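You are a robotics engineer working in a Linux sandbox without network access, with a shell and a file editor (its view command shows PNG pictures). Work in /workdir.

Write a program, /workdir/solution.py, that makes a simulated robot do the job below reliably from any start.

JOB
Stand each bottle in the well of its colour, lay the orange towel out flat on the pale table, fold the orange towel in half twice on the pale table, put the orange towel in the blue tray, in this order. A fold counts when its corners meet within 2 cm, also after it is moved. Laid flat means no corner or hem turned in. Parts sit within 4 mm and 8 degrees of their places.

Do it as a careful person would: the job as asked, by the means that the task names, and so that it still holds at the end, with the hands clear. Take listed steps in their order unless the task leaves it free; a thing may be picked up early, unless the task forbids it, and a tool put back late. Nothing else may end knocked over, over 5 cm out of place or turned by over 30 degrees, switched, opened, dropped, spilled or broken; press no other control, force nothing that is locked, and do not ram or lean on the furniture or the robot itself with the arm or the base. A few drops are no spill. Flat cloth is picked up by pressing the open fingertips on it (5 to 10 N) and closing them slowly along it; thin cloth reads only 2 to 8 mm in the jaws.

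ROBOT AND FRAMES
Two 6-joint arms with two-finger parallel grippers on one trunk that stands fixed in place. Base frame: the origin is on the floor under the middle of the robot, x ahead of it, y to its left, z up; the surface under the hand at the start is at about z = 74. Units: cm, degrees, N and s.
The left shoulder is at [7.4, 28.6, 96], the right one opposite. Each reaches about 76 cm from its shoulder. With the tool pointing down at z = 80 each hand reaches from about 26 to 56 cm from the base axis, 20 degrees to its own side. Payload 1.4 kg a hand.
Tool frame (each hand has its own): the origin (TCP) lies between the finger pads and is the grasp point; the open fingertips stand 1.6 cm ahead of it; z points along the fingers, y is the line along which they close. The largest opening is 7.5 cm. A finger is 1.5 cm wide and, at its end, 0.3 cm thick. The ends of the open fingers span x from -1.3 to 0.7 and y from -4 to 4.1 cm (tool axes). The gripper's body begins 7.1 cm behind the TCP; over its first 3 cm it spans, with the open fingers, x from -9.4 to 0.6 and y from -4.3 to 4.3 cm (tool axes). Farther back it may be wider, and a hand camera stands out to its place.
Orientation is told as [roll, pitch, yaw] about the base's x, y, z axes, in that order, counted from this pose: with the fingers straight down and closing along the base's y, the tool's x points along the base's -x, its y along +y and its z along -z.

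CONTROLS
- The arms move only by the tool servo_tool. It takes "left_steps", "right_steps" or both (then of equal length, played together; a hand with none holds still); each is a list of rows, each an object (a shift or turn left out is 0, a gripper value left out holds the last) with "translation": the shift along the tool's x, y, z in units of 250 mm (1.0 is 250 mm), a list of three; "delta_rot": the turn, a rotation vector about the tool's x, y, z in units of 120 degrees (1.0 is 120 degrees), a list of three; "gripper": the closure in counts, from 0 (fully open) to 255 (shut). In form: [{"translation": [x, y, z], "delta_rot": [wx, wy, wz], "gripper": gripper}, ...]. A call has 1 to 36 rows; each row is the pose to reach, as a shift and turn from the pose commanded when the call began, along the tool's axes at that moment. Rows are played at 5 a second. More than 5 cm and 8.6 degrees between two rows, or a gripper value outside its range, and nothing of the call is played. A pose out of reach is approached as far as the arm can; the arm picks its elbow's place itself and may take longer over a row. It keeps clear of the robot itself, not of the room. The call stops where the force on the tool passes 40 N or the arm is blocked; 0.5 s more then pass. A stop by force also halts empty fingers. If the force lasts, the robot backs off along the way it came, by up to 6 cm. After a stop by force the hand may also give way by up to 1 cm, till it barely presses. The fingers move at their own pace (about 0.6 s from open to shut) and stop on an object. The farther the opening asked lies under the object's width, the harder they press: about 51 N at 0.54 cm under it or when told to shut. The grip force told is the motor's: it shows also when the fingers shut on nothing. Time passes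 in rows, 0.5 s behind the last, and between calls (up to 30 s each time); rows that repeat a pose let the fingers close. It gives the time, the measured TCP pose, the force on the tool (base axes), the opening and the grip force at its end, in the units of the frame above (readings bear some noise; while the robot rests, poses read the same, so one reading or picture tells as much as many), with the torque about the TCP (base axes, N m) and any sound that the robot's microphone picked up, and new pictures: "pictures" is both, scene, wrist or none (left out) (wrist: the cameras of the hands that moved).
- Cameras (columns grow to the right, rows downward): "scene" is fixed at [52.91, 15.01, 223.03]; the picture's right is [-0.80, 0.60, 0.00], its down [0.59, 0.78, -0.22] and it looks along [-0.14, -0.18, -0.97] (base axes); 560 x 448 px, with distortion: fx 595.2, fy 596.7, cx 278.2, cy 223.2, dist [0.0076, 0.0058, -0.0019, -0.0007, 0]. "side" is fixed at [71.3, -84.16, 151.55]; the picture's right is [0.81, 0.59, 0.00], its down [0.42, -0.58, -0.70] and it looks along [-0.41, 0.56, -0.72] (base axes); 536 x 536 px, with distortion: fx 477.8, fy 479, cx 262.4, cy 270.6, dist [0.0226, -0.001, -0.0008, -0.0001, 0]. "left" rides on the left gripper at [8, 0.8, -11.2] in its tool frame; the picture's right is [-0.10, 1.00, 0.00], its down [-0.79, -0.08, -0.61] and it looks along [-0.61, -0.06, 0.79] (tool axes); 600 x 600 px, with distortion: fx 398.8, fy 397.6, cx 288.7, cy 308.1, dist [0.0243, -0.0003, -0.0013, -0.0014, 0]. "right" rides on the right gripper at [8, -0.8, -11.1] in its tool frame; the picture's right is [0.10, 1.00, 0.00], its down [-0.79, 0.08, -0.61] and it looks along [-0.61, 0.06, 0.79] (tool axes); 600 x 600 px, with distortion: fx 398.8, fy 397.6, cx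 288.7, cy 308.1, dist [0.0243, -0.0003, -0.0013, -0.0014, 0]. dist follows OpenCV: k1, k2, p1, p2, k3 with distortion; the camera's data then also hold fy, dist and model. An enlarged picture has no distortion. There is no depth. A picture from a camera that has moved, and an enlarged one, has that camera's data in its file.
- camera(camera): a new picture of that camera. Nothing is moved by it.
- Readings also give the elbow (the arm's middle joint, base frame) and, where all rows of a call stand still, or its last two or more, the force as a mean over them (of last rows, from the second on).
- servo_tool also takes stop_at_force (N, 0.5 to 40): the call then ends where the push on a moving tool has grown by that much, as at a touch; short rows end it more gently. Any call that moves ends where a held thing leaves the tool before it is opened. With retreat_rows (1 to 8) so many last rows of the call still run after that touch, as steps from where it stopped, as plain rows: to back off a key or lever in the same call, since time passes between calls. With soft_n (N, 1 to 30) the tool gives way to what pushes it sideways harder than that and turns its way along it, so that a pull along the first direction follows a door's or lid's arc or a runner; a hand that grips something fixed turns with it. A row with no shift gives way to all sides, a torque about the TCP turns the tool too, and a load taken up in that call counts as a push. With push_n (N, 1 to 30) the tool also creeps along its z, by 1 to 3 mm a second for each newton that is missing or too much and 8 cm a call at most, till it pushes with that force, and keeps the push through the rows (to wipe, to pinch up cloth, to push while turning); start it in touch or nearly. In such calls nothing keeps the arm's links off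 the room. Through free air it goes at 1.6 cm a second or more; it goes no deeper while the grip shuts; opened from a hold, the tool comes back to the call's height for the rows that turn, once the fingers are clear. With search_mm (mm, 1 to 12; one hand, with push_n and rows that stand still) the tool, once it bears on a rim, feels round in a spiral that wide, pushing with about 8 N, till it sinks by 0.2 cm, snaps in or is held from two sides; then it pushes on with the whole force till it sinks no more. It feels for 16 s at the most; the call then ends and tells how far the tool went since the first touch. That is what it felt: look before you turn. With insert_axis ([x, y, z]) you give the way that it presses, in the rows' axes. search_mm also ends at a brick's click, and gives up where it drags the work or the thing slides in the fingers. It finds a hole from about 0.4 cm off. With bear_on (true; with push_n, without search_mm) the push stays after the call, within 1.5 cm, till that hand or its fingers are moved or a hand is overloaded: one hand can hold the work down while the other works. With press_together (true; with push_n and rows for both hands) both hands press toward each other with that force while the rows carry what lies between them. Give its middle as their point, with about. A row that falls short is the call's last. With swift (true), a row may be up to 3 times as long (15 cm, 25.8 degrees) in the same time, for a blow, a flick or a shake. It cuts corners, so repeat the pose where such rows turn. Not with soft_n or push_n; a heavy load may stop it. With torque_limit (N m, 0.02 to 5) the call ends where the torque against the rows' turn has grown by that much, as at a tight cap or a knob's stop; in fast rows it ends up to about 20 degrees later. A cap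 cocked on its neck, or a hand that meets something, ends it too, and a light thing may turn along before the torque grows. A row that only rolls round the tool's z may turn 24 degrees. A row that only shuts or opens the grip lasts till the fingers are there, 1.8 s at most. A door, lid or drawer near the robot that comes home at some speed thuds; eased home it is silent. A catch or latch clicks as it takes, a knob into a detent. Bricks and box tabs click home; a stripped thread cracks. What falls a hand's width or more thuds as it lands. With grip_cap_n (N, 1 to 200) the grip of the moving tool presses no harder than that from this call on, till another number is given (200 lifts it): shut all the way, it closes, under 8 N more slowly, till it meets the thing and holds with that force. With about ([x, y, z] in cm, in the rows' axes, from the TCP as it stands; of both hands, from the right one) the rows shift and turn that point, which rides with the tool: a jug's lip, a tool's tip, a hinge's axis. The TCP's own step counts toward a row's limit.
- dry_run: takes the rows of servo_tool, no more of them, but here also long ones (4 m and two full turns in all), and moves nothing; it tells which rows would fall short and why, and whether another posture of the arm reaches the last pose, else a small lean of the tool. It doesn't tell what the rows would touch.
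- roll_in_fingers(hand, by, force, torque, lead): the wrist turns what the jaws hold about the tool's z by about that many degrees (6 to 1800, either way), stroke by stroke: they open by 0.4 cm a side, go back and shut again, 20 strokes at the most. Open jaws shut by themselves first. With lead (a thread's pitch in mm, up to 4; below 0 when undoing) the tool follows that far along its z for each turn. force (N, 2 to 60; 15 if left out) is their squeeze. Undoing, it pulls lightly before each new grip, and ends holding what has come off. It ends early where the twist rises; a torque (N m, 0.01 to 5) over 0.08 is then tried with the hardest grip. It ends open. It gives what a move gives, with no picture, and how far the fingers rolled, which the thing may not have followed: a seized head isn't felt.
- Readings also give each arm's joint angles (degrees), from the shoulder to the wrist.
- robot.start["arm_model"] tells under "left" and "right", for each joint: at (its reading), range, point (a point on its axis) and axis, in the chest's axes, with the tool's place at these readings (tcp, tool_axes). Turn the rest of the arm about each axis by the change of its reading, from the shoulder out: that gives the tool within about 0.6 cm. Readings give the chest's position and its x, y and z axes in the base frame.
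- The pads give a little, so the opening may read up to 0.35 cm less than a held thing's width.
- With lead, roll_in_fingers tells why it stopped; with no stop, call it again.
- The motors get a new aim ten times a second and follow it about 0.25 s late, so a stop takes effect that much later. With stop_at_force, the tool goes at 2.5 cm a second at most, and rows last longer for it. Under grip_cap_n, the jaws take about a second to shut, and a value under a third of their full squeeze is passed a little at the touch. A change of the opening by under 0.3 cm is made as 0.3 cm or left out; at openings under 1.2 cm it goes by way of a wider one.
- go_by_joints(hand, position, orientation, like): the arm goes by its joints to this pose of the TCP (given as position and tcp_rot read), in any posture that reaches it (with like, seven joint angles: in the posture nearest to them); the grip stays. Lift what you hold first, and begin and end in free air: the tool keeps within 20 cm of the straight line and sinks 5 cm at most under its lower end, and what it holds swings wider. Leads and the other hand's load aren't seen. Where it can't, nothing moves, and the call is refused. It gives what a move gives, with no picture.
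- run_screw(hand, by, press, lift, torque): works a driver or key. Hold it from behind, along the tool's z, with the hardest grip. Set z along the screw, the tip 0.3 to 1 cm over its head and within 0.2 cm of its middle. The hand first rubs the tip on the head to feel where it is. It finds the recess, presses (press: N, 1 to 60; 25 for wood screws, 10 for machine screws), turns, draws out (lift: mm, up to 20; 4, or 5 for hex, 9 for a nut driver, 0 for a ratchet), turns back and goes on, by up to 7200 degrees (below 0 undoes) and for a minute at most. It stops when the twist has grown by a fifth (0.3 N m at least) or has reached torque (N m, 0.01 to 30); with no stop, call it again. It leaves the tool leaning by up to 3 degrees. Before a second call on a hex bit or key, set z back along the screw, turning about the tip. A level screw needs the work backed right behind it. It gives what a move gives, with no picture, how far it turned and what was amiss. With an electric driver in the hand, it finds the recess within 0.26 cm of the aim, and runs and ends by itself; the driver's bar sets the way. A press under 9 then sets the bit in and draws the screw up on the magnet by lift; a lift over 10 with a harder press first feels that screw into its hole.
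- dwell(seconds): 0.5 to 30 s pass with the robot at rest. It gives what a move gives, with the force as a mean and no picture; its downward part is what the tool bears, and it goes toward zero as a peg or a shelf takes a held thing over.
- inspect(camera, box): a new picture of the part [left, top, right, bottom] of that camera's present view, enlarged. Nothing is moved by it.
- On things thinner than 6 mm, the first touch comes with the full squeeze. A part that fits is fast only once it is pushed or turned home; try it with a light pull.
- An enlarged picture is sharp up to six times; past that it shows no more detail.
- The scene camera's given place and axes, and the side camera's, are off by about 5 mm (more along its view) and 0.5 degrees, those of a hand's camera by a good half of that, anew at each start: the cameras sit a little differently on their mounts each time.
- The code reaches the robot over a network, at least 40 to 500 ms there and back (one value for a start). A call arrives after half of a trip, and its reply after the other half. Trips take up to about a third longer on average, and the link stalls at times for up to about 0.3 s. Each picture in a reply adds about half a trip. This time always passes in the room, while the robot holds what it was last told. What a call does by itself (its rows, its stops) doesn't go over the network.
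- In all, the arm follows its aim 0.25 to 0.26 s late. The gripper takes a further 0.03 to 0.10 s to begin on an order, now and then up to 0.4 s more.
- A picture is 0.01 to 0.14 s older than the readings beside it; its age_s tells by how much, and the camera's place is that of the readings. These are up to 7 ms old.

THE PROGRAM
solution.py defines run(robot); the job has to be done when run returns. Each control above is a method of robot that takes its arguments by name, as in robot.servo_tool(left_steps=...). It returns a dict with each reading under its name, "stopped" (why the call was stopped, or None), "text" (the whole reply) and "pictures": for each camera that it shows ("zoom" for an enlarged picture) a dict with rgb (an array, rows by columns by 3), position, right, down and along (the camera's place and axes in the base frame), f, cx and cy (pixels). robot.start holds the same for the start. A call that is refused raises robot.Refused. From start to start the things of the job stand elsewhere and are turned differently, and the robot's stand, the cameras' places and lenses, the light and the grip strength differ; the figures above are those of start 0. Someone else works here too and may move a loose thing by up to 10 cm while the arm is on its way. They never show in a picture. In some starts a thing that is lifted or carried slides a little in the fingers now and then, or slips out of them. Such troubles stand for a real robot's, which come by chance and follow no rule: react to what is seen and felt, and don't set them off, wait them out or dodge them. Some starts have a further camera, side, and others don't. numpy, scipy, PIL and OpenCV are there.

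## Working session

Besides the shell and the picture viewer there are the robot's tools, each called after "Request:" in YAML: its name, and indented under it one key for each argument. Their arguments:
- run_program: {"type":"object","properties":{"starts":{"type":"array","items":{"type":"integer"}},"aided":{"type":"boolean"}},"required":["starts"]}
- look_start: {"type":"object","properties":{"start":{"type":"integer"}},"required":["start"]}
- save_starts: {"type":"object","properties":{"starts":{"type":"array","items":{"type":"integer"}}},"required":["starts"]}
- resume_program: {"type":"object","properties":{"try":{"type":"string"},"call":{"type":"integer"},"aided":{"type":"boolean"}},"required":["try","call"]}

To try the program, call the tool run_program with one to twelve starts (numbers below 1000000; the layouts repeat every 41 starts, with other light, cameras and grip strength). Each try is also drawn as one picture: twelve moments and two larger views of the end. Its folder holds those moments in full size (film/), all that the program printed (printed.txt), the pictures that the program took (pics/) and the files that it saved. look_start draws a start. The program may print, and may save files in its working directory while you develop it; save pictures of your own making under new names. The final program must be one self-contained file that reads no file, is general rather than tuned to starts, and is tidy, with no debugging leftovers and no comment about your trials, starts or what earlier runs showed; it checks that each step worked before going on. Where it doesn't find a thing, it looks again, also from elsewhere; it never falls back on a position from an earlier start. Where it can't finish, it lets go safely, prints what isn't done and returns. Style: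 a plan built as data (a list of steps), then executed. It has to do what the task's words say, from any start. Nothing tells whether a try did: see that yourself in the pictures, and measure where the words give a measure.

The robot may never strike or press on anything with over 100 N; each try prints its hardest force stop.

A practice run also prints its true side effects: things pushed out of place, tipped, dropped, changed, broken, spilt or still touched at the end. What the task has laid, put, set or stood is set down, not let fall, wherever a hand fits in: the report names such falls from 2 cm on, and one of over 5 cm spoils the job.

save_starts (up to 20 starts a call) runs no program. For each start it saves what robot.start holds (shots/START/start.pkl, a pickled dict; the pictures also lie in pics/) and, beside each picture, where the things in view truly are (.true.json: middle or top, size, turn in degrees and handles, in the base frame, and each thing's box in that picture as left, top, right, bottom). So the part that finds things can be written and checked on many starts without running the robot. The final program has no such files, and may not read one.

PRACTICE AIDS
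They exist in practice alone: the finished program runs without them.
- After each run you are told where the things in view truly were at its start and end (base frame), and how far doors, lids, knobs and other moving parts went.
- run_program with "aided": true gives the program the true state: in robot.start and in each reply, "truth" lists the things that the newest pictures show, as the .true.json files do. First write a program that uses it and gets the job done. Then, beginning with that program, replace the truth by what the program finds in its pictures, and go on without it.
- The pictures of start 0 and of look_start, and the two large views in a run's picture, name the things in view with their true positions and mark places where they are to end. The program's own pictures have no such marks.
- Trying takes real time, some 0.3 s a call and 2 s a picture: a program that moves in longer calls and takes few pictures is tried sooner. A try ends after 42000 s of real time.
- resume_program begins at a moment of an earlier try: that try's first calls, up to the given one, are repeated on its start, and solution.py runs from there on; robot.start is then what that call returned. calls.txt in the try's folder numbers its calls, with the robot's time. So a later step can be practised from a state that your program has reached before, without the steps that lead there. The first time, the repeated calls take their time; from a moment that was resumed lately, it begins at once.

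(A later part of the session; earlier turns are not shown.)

```bash
cd /workdir && for s in 2 3 12; do echo == $s; awk '/STEP find the towel/{exit} {print}' runs/071_start$s/log.txt | grep -v "mv \|lowered\|aligned" | cut -c1-150 | awk 'NR>3' | uniq -f2 | head -48; done
```

```text
== 2
[15 15s] calibration [3, 3] [ 0.75 -1.89 -2.15 -0.07] cost 29.62
[18 20s] calibration [4, 4] [ 0.7  -1.99 -2.24  0.11] cost 34.27
[21 23s] calibration [5, 5] [ 0.72 -2.   -2.18  0.2 ] cost 37.72
[21 23s] STEP find the bottles' holder 1
[24 26s] holder fit 1486 1486 0.09 [-0.02 -0.09  0.    0.   -0.01  0.07]
[24 26s] bottle red [np.float64(0.11), np.float64(1.96), np.float64(1.94)] [46.28 31.54 74.9 ] [0. 0. 1.]
[24 26s] bottle purple [np.float64(1.48), np.float64(0.07), np.float64(0.27)] [30.58 22.01 75.45] [-1.    0.07  0.  ]
[24 26s] bottle yellow [np.float64(0.28), np.float64(2.34), np.float64(2.05)] [38.68  7.33 74.  ] [0. 0. 1.]
[24 26s] bottle blue [np.float64(1.53), np.float64(0.1), np.float64(0.29)] [30.46 31.96 75.45] [-1.   -0.03  0.  ]
[24 26s] bottle green [np.float64(0.2), np.float64(2.27), np.float64(2.08)] [38.74 17.18 74.9 ] [0. 0. 1.]
[24 26s] STEP stand each bottle in its well 1
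[24 26s] INSERT red 1.34 left [ 0.  0. -1.] 5.0
[27 38s] before grip red 0.09 [0.01 0.11 0.  ]
[32 45s] holder fit 759 759 0.1 [ 0.22  0.    0.03  0.01 -0.03 -0.1 ]
[34 46s] holder fit 1027 1027 0.12 [-0.02 -0.06  0.03 -0.08  0.24  0.02]
[41 53s] STEP stand each bottle in its well 2
[41 53s] INSERT yellow 1.29 left [ 0.  0. -1.] 5.0
[43 60s] before grip yellow 0.09 [-0.01 -0.35  0.  ]
[48 67s] holder fit 1097 1139 0.13 [-0.32 -0.05  0.06  0.14  0.54 -0.71]
[50 68s] holder fit 1044 1110 0.12 [ 0.12 -0.04 -0.04  0.18 -0.73  0.44]
[55 90s] SEARCHED [-0.34 -0.22 -1.2 ]
[61 96s] holder fit 1407 1477 0.11 [-0.06 -0.05 -0.01 -0.   -0.03 -0.37]
[61 96s] bottle red [np.float64(0.62), np.float64(2.26), np.float64(2.28)] [46.32  5.84 74.  ] [0. 0. 1.]
[61 96s] bottle purple [np.float64(1.47), np.float64(0.07), np.float64(0.26)] [30.56 22.01 75.45] [-1.    0.07  0.  ]
[61 96s] bottle yellow [np.float64(1.28), np.float64(0.51), np.float64(0.61)] [46.14 15.21 76.35] [-0.98  0.19  0.  ]
[61 96s] bottle blue [np.float64(1.53), np.float64(0.1), np.float64(0.29)] [30.46 31.95 75.45] [-1.   -0.03  0.  ]
[61 96s] bottle green [np.float64(0.21), np.float64(2.14), np.float64(2.15)] [38.37 17.3  74.9 ] [0. 0. 1.]
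[61 96s] STEP stand each bottle in its well 3
[61 96s] TROUBLE no grip takes the red bottle to its well
[63 102s] holder fit 1408 1485 0.11 [-0.07 -0.04 -0.01 -0.   -0.12  0.36]
[63 102s] bottle red [np.float64(0.81), np.float64(2.62), np.float64(2.58)] [46.85  5.75 74.  ] [0. 0. 1.]
[63 102s] bottle purple [np.float64(1.48), np.float64(0.08), np.float64(0.27)] [30.57 22.02 75.45] [-1.    0.07  0.  ]
[63 102s] bottle yellow [np.float64(1.3), np.float64(0.52), np.float64(0.59)] [46.17 15.16 76.35] [-0.98  0.22  0.  ]
[63 102s] bottle blue [np.float64(1.5), np.float64(0.13), np.float64(0.3)] [30.45 31.98 75.45] [-1.   -0.03  0.  ]
[63 102s] bottle green [np.float64(0.17), np.float64(1.73), np.float64(1.65)] [38.43 17.3  74.9 ] [0. 0. 1.]
[63 102s] STEP stand each bottle in its well 4
[63 102s] INSERT green 1.54 left [ 0.  0. -1.] 5.0
[65 107s] before grip green 0.55 [ 0.19 -0.07  0.  ]
[70 115s] holder fit 524 561 0.14 [-0.21  0.18  0.01  0.01  1.25 -1.  ]
[72 117s] holder fit 793 890 0.15 [ 0.05 -0.2  -0.07  0.15 -0.18  0.14]
[79 123s] STEP stand each bottle in its well 5
[79 123s] STAND purple 1.07 left [ 0.97 -0.    0.26] 5.0 [26.    5.   75.45] False
[81 127s] before grip purple 0.03 [-0.09 -0.21  0.  ]
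[92 142s] STAND purple 0.53 left [ 0.74 -0.   -0.67] 5.0 [23.  3. 74.] True
[95 147s] before grip purple 0.03 [-0.27 -0.21  0.  ]
[104 162s] INSERT purple 1.24 left [ 0.  0. -1.] 5.0
[106 166s] before grip purple 0.06 [0.13 0.03 0.  ]
[112 173s] holder fit 693 730 0.14 [ 0.36 -0.16 -0.07 -0.02  0.35 -1.49]
== 3
[15 17s] calibration [3, 3] [ 1.77  0.87  1.93 -0.02] cost 29.82
[18 21s] calibration [4, 4] [1.76 0.99 2.33 0.03] cost 40.87
[21 25s] calibration [5, 5] [1.77 1.02 2.4  0.09] cost 46.42
[21 25s] STEP find the bottles' holder 1
[24 29s] holder fit 2061 2061 0.11 [-0.01  0.    0.01  0.   -0.16  0.05]
[24 29s] bottle red [np.float64(0.09), np.float64(1.74), np.float64(1.99)] [29.89 22.49 74.9 ] [0. 0. 1.]
[24 29s] bottle purple [np.float64(0.1), np.float64(2.21), np.float64(1.94)] [42.79  9.27 74.9 ] [0. 0. 1.]
[24 29s] bottle yellow [np.float64(0.07), np.float64(1.73), np.float64(1.89)] [28.57 15.75 74.9 ] [0. 0. 1.]
[24 29s] bottle blue [np.float64(1.65), np.float64(0.27), np.float64(0.07)] [26.81 30.69 75.45] [0.1  0.99 0.  ]
[24 29s] bottle green [np.float64(0.17), np.float64(2.23), np.float64(1.97)] [36.4   8.45 74.9 ] [0. 0. 1.]
[24 29s] STEP stand each bottle in its well 1
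[24 29s] INSERT red 1.21 left [ 0.  0. -1.] 5.0
[27 43s] before grip red 0.06 [ 0.25 -0.08  0.  ]
[30 48s] TROUBLE stopped in row 3 (left hand): the held thing left the tool; the commanded pose is now the measured one
[34 55s] holder fit 2083 2083 0.11 [-0.01 -0.11  0.    0.   -0.13  0.03]
[34 55s] bottle red [np.float64(1.88), np.float64(0.24), np.float64(0.05)] [28.13 22.3  76.35] [0.97 0.25 0.  ]
[34 55s] bottle purple [np.float64(0.11), np.float64(2.21), np.float64(1.95)] [42.81  9.27 74.9 ] [0. 0. 1.]
[34 55s] bottle yellow [np.float64(0.07), np.float64(1.73), np.float64(1.86)] [28.56 15.75 74.9 ] [0. 0. 1.]
[34 55s] bottle blue [np.float64(1.64), np.float64(0.28), np.float64(0.08)] [26.83 30.71 75.45] [0.1 1.  0. ]
[34 55s] bottle green [np.float64(0.17), np.float64(2.18), np.float64(1.95)] [36.42  8.46 74.9 ] [0. 0. 1.]
[34 55s] STEP stand each bottle in its well 2
[34 55s] INSERT purple 1.27 left [ 0.  0. -1.] 5.0
[36 63s] before grip purple 0.1 [ 0.06 -0.18  0.  ]
[41 70s] holder fit 1115 1124 0.1 [ 0.07 -0.09  0.09 -0.07  0.17 -0.27]
[43 72s] holder fit 1103 1118 0.11 [-0.15 -0.03  0.   -0.19 -0.25  0.09]
[51 80s] STEP stand each bottle in its well 3
[51 80s] INSERT yellow 1.18 left [ 0.  0. -1.] 5.0
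[53 84s] before grip yellow 0.05 [ 0.11 -0.1   0.  ]
[58 91s] holder fit 882 882 0.11 [ 0.18 -0.01 -0.05  0.01  0.1  -0.07]
[60 92s] holder fit 765 765 0.11 [ 0.01  0.06  0.05 -0.02  0.22  0.3 ]
[67 99s] STEP stand each bottle in its well 4
[67 99s] INSERT green 1.21 left [ 0.  0. -1.] 5.0
[69 105s] before grip green 0.15 [-0.03 -0.17  0.  ]
[74 113s] holder fit 757 774 0.11 [-0.07  0.17 -0.01 -0.   -0.4  -0.17]
[76 114s] holder fit 801 902 0.13 [-0.09  0.12  0.02 -0.13 -0.19  0.11]
[84 122s] STEP stand each bottle in its well 5
[84 122s] STAND red 5.75 left [0.97 0.   0.26] 5.0 [38.46 -1.   75.45] False
[86 125s] before grip red 0.04 [0.04 0.07 0.  ]
[96 143s] STAND red 0.62 left [ 0.74 -0.   -0.67] 5.0 [29.  12.  74.9] True
[99 151s] before grip red 0.07 [-0.21  0.31  0.  ]
[109 167s] INSERT red 1.19 left [ 0.  0. -1.] 5.0
[111 173s] before grip red 0.7 [-0.14 -0.53  0.  ]
[111 173s] TROUBLE the red bottle is not where it was
[114 176s] holder fit 1440 1441 0.11 [-0.   -0.    0.    0.   -0.08  0.04]
[114 176s] bottle red [np.float64(0.11), np.float64(1.8), np.float64(1.98)] [28.87 11.75 74.9 ] [0. 0. 1.]
[114 176s] bottle blue [np.float64(1.63), np.float64(0.28), np.float64(0.08)] [26.83 30.7  75.45] [0.1 1.  0. ]
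[114 176s] STEP stand each bottle in its well 6
[114 176s] STAND blue 2.97 left [ 0.97 -0.    0.26] 5.0 [27.   -6.46 75.45] False
== 12
[15 19s] calibration [3, 3] [ 0.34  0.36  0.51 -0.27] cost 20.95
[18 24s] calibration [4, 4] [ 0.24  0.33  0.49 -0.42] cost 25.79
[21 28s] calibration [5, 5] [ 0.25  0.35  0.49 -0.57] cost 28.43
[21 28s] STEP find the bottles' holder 1
[24 32s] holder fit 2231 2231 0.12 [-0.11 -0.11 -0.    0.01  0.02  0.48]
[24 32s] bottle red [np.float64(1.46), np.float64(0.03), np.float64(0.24)] [29.3  31.9  75.45] [-1.    0.05  0.  ]
[24 32s] bottle purple [np.float64(0.08), np.float64(1.68), np.float64(1.6)] [33.63 19.47 74.9 ] [0. 0. 1.]
[24 32s] bottle yellow [np.float64(0.04), np.float64(1.7), np.float64(1.5)] [33.18  9.08 74.9 ] [0. 0. 1.]
[24 32s] bottle blue [np.float64(1.53), np.float64(0.23), np.float64(0.04)] [35.66 32.84 75.45] [-0.1   0.99  0.  ]
[24 32s] bottle green [np.float64(0.07), np.float64(1.74), np.float64(1.64)] [33.4  14.27 74.9 ] [0. 0. 1.]
[24 32s] STEP stand each bottle in its well 1
[24 32s] INSERT purple 1.2 left [ 0.  0. -1.] 5.0
[27 45s] before grip purple 0.1 [ 0.11 -0.04  0.  ]
[32 53s] holder fit 1200 1200 0.12 [ 0.   -0.24 -0.02 -0.06  0.25 -0.14]
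[34 55s] holder fit 1046 1065 0.12 [ 0.04  0.05  0.   -0.13  0.03  0.06]
[41 63s] STEP stand each bottle in its well 2
[41 63s] INSERT yellow 1.47 left [ 0.  0. -1.] 5.0
[43 68s] before grip yellow 0.06 [-0.01 -0.39  0.  ]
[48 79s] holder fit 1393 1393 0.12 [ 0.12  0.09  0.05 -0.06 -0.15  0.  ]
[50 81s] holder fit 1183 1201 0.12 [-0.22 -0.17 -0.07 -0.1   0.06 -0.14]
[58 91s] STEP stand each bottle in its well 3
[58 91s] INSERT green 1.18 left [ 0.  0. -1.] 5.0
[60 94s] before grip green 0.05 [ 0.11 -0.21  0.  ]
[65 102s] holder fit 971 971 0.12 [ 0.05  0.28 -0.    0.02  0.2   0.07]
[67 104s] holder fit 926 931 0.13 [ 0.01  0.02  0.03 -0.05  0.1   0.14]
[74 112s] STEP stand each bottle in its well 4
[74 112s] STAND red 2.26 left [ 0.97 -0.    0.26] 5.0 [27.   -3.46 75.45] False
[76 117s] before grip red 0.03 [-0.21 -0.06  0.  ]
[85 135s] STAND red 0.63 left [ 0.74 -0.   -0.67] 5.0 [32.  15.  74.9] True
[88 140s] before grip red 0.07 [-0.22 -0.08  0.  ]
[97 156s] INSERT red 1.21 left [ 0.  0. -1.] 5.0
[99 160s] before grip red 0.69 [-0.31 -0.15  0.  ]
[99 160s] TROUBLE the red bottle is not where it was
[102 163s] holder fit 1695 1703 0.12 [-0.11 -0.1   0.    0.   -0.05  0.47]
[102 163s] bottle red [np.float64(0.05), np.float64(1.65), np.float64(1.53)] [31.69 15.23 74.9 ] [0. 0. 1.]
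[102 163s] bottle blue [np.float64(1.52), np.float64(0.05), np.float64(0.24)] [35.69 32.87 75.45] [-0.11  0.99  0.  ]
[102 163s] STEP stand each bottle in its well 5
[102 163s] INSERT red 1.22 left [ 0.  0. -1.] 5.0
[104 169s] before grip red 0.68 [-0.04 -0.54  0.  ]
[104 169s] TROUBLE the red bottle is not where it was
[107 173s] holder fit 1630 1638 0.12 [-0.11  0.   -0.    0.   -0.02  0.46]
[107 173s] bottle red [np.float64(0.05), np.float64(1.66), np.float64(1.52)] [31.7  15.23 74.9 ] [0. 0. 1.]
[107 173s] bottle blue [np.float64(1.52), np.float64(0.04), np.float64(0.24)] [35.7  32.87 75.45] [-0.11  0.99  0.  ]
[107 173s] STEP stand each bottle in its well 6
[107 173s] STAND blue 0.83 left [ 1. -0. -0.] 5.0 [42.   39.   75.45] False
[109 181s] before grip blue 0.05 [-0.09  0.13  0.  ]
[119 199s] STAND blue 0.62 left [ 0.74 -0.   -0.67] 5.0 [32.  24.  74.9] True
[122 203s] before grip blue 0.02 [-0.31 -0.4   0.  ]
```

```bash
cd /workdir && sed -n 95,250p src/p4_see.py
```

```text
    scores = sample(best, BENCH.pixel(rows).reshape(len(middles), -1, 2)).reshape(-1, 5).sum(-1)
    if scores.max() < 1.0:
        raise Trouble("the bottle holder is not in sight")
    row = rows.reshape(-1, 5, 3)[scores.argmax()]
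    order = linear_sum_assignment(-sample(rings, BENCH.pixel(row)))[1]
    wells = {COLOURS[k]: well for k, well in zip(order, WELLS)}
    return fit_holder(view, Holder(frame(row[2], bearing(row[4] - row[0])), wells))


def fit_holder(view, holder):
    """The holder where this view shows its rings, which must be near where they are expected."""
    grid = Grid.around(holder.pose.p, 13.5, 0.06)
    spread = np.array([0.7, 0.7, 0.25, 1.0, 2.0, 2.0])
    traces = [grid.point(np.argwhere(mask)[::3], holder.pose.p[2])
              for mask in ring_masks(view, grid, holder.pose.p[2])]
    wells = np.repeat([holder.wells[colour] for colour in COLOURS], list(map(len, traces)), axis=0)
    rays = np.vstack(traces) - view.pose.p

    def off_ring(values):
        pose = moved(holder.pose, values * spread)
        eye, slopes = local(pose, view.pose.p), rays @ pose.R
        return norm(eye - slopes * eye[2] / slopes[:, 2:] - wells) - RING_RADIUS

    values = np.zeros(6)
    for band in (1.2, 0.6, 0.35):
        near = abs(off_ring(values)) < band
        if near.sum() < 250:
            raise Trouble("the bottle holder is not where it was")
        weights = near * 40 / norm(rays)
        values = least_squares(lambda v: np.r_[weights * off_ring(v), v], values).x
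    if near.sum() < 0.75 * np.sum(abs(off_ring(values)) < 0.8):
        raise Trouble("the bottle holder is not where it was")
    dbg("holder fit", near.sum(), np.sum(abs(off_ring(values)) < 0.8), off_ring(values)[near].std(), values * spread)  #dbg
    return holder._replace(pose=moved(holder.pose, values * spread))


def bottle_mask(view, colour, holder, region, barred=False):
    """What a view shows of a bottle within the hull of some points, without its well's ring."""
    mask = coloured(view, colour) & (hull_mask(view.rgb.shape, view.pixel(region)) > barred)
    well = holder.wells[colour]
    scale = view.K[0, 0] / norm(placed(holder.pose, well) - view.pose.p)
    marks = np.vstack([well + circle(2.7), well + rectangle(4, 5.6) - 2.5 * UP])
    mask &= (~hull_mask(mask.shape, view.pixel(placed(holder.pose, marks)))
             | morph(mask, cv2.MORPH_OPEN, int(np.ceil(0.33 * scale))))
    scale = view.K[0, 0] / norm(np.mean(region, axis=0) - view.pose.p)
    parts = patches(mask, 0.25 * scale ** 2)
    if not parts or parts[0].sum() < 2 * scale ** 2:
        raise Trouble(f"the {colour} bottle is not in sight")
    apart = cv2.distanceTransform((~parts[0]).astype(np.uint8), cv2.DIST_L2, 3) / scale
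    return np.any([part for part in parts if apart[part].min() < 2.9], axis=0)


def lying_pose(spot, facing):
    return Pose(spot + BOTTLE_RADIUS * UP - BOTTLE_HEIGHT / 2 * heading(facing),
                turn_by(np.multiply.outer(facing, UP)) @ turn("y", 90))


def stands(bottle):
    return bottle.R[2, 2] > 0.7


def refit_bottle(view, mask, guess, hidden=None):
    """Fit a resting bottle, which can only be shifted and turned on what bears it."""
    spread = np.array([3, 3, 0, 0 if stands(guess) else 30, 0, 0])
    return fit_outline(view, mask, BOTTLE, guess, spread, hidden)


def shows_seated(view, room, colour):
    top = placed(room.over_well(colour, -WELL_DEPTH), np.vstack([circle(1, 6.1), circle(0.6, 7.5)]))
    return sample(coloured(view, colour), view.pixel(top)).mean() > 0.7


def find_bottle(view, room, colour):
    """The pose of a bottle: its origin is the middle of its bottom, and z points to its cap."""
    if shows_seated(view, room, colour):
        return room.over_well(colour, -WELL_DEPTH)
    region = placed(room.wall, rectangle(90, 100) + [0, -50.1, 2])
    mask = bottle_mask(view, colour, room.holder, region, broad_patches(view, "pale blue"))
    middle = np.argwhere(mask).mean(0)[::-1]
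    foot = view.point(middle, BOARD_Z + 3.8)
    trace = view.point(np.argwhere(mask)[:, ::-1], TABLE_Z + BOTTLE_RADIUS)
    along = bearing(np.linalg.eigh(np.cov(trace.T))[1][:, 2])
    foot, spot = (at_height(point, room.ground(point)) for point in (foot, trace.mean(0)))
    guesses = [frame(foot, 0), lying_pose(spot, along), lying_pose(spot, along + 180)]
    others = np.any([coloured(view, other) for other in COLOURS if other != colour], axis=0)
    fits = [refit_bottle(view, mask, guess, others) for guess in guesses]
    pose = min(fits, key=lambda fit: fit[0])[1]
    level = room.ground(placed(pose, 3 * UP)) + BOTTLE_RADIUS * (not stands(pose))
    misfit, pose = refit_bottle(view, mask, Pose(at_height(pose.p, level), pose.R), others)
    dbg("bottle", colour, [round(fit[0], 2) for fit in fits], pose.p, pose.R[:, 2])  #dbg
    if misfit > 0.65:
        raise Trouble(f"the {colour} bottle cannot be made out")
    return pose


def find_board(view, holder):
    """The pose of the board under the holder, from its four faint edges."""
    grid = Grid.around(holder.pose.p, 38, 0.2)
    bare = morph(mask_from_above(view, wooden(view), grid, BOARD_Z), cv2.MORPH_ERODE, 3)
    shades = np.dstack([np.log(view.rgb.mean(2) + 8), 3 * tint(view)]).astype(np.float32)
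    shades = blurred(view.from_above(shades, grid, BOARD_Z), 1.0)
    slopes = [bare[..., None] * np.clip(np.gradient(shades, axis=k), -0.03, 0.03) for k in (0, 1)]
    cells = np.round(BOARD_SIZE[:2] / grid.step).astype(int)
    offsets = grid.points(0) - at_height(holder.pose.p, 0)
    candidates = []
    for yaw in np.arange(0, 180, 2):
        R = turn("z", yaw)
        pixels = grid.pixel(holder.pose.p + offsets @ R.T)
        score = -9.0 * (norm(offsets) > 20)
        for k, window in enumerate([(cells[1], 1), (1, cells[0])]):
            across = sample(R[0, k] * slopes[0] + R[1, k] * slopes[1], pixels)
            edge = np.sqrt(norm(cv2.blur(across, window)))
            score += np.roll(edge, cells[k] // 2, k) + np.roll(edge, -cells[k] // 2, k)
        middle = holder.pose.p + R @ offsets.reshape(-1, 3)[score.argmax()]
        candidates.append((score.max(), Pose(at_height(middle, TABLE_Z), R)))
    return max(candidates, key=lambda candidate: candidate[0])[1]


def find_wall(view):
    """A frame at the table's left end, where a wall stands; its y points into the wall."""
    wood = morph(mask_from_above(view, wooden(view), TABLE), cv2.MORPH_OPEN, 3)
    top = (patches(wood) or [wood])[0]
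    rows = np.arange(30, 200, 5)
    ends = TABLE.point(np.c_[rows, top.shape[1] - top[rows, ::-1].argmax(1)])
    lines = [frame(end, facing) for end in ends for facing in range(-4, 5)]

    def support(line):
        beyond = local(line, ends)[:, 1]
        return np.sum(abs(beyond) < 0.3) - 2 * np.sum(beyond > 1)

    return max(lines, key=support)


def find_tray(view, hidden):
    region = hull_mask(view.rgb.shape, view.pixel(TABLE.corners()))
    scale = view.K[0, 0] / (view.pose.p[2] - TABLE_Z)
    parts = patches(morph(coloured(view, "pale blue") & region, cv2.MORPH_OPEN, 2), 12 * scale ** 2)
    if not parts or parts[0].sum() < 80 * scale ** 2:
        raise Trouble("the blue tray is not in sight")
    # An arm or the towel may cut the tray's picture in pieces.
    middles = [np.argwhere(part).mean(0) / scale for part in parts]
    mask = np.any([part for part, at in zip(parts, middles) if norm(at - middles[0]) < 32], axis=0)
    trace = view.point(np.argwhere(mask)[:, ::-1], TABLE_Z + TRAY_SIZE[2])
    middle, _, yaw = cv2.minAreaRect(trace[:, :2].astype(np.float32))
    misfit, pose = min((fit_outline(view, mask, TRAY, frame(at_height(middle, TABLE_Z), facing),
                                    np.array([20, 20, 0, 0, 0, 60]), hidden | coloured(view, "orange"))
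                        for facing in (0, yaw, yaw + 90)), key=lambda fit: fit[0])
    dbg("tray", misfit, pose.p, bearing(pose.R[:, 0]))  #dbg
    if misfit > 0.8:
        raise Trouble("the blue tray cannot be made out")
    return frame(pose.p, (bearing(pose.R[:, 0]) + 90) % 180 - 90)


def slab(pose, size, rounding=0.0):
    return Box(shifted(pose, size[2] / 2 * UP), size / 2 - rounding, rounding)
```

```bash
cd /workdir; ls; ls src dev; wc -l src/*.py
```

```text
dev
pics
runs
shots
solution.py
src
src_bak050
src_bak055
src_bak056
src_bak058
src_bak059
src_bak060
src_bak061
src_bak062
src_bak063
src_bak066
src_bak068
src_bak069
src_bak070
start0
viz
dev:
a.py
b1.py
build.py
c1.py
c2.py
c3.py
cal.pkl
col.py
common.py
dry.py
dry2.py
dry3.py
dry4.py
dry5.py
ed.py
f1.py
f10.py
f11.py
f2.py
f3.py
f4.py
f5.py
f7.py
f8.py
f9.py
fake.py
g.py
g2.py
g3.py
g4.py
h1.py
h2.py
h3.py
h4.py
h5.py
h6.py
k.sh
kin.py
l.sh
last.sh
lg.sh
m.py
mkres.py
mkvar.py
mv.py
s.py
s1.py
s2.py
sn.sh
sol.py
solution_063.py
v.py
w.sh
w1.py
w2.py
w3.py
w4.py
w5.py
x1.py
x2.py
x3.py
x4.py
x5.py
x6.py
x7.py
y1.py
z1.py
z2.py
z3.py

src:
all.py
dbg.py
e1.py
e2.py
e3.py
lib0.py
old_p6.py
p1_base.py
p2_reach.py
p3_calibrate.py
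p4_see.py
p5_bottles.py
p6_towel_see.py
p7_cloth.py
p8_towel.py
p9_job.py
pat.py
res.py
t1.py
t10.py
t11.py
t12.py
t13.py
t14.py
t15.py
t16.py
t17.py
t18.py
t19.py
t2.py
t20.py
t21.py
t22.py
t23.py
t24.py
t25.py
t26.py
t27.py
t28.py
t29.py
t3.py
t30.py
t4.py
t5.py
t6.py
t7.py
t8.py
t9.py
tb.py
tcommon.py
te.py
tfold.py
tl.py
tt.py
tv.py
var.py
     1 src/all.py
    77 src/dbg.py
    22 src/e1.py
    22 src/e2.py
    26 src/e3.py
    74 src/lib0.py
   105 src/old_p6.py
   516 src/p1_base.py
   193 src/p2_reach.py
   150 src/p3_calibrate.py
   289 src/p4_see.py
   332 src/p5_bottles.py
   106 src/p6_towel_see.py
   204 src/p7_cloth.py
   646 src/p8_towel.py
    83 src/p9_job.py
    23 src/pat.py
    13 src/res.py
    57 src/t1.py
    14 src/t10.py
    11 src/t11.py
    23 src/t12.py
    29 src/t13.py
     5 src/t14.py
     9 src/t15.py
    19 src/t16.py
     7 src/t17.py
     5 src/t18.py
     5 src/t19.py
    27 src/t2.py
    30 src/t20.py
    26 src/t21.py
    42 src/t22.py
    40 src/t23.py
    38 src/t24.py
    21 src/t25.py
    19 src/t26.py
    19 src/t27.py
    22 src/t28.py
     5 src/t29.py
    40 src/t3.py
    15 src/t30.py
    42 src/t4.py
    40 src/t5.py
    35 src/t6.py
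    37 src/t7.py
    19 src/t8.py
    15 src/t9.py
     2 src/tb.py
    29 src/tcommon.py
    18 src/te.py
    30 src/tfold.py
    51 src/tl.py
     2 src/tt.py
     2 src/tv.py
     6 src/var.py
  3738 total
```

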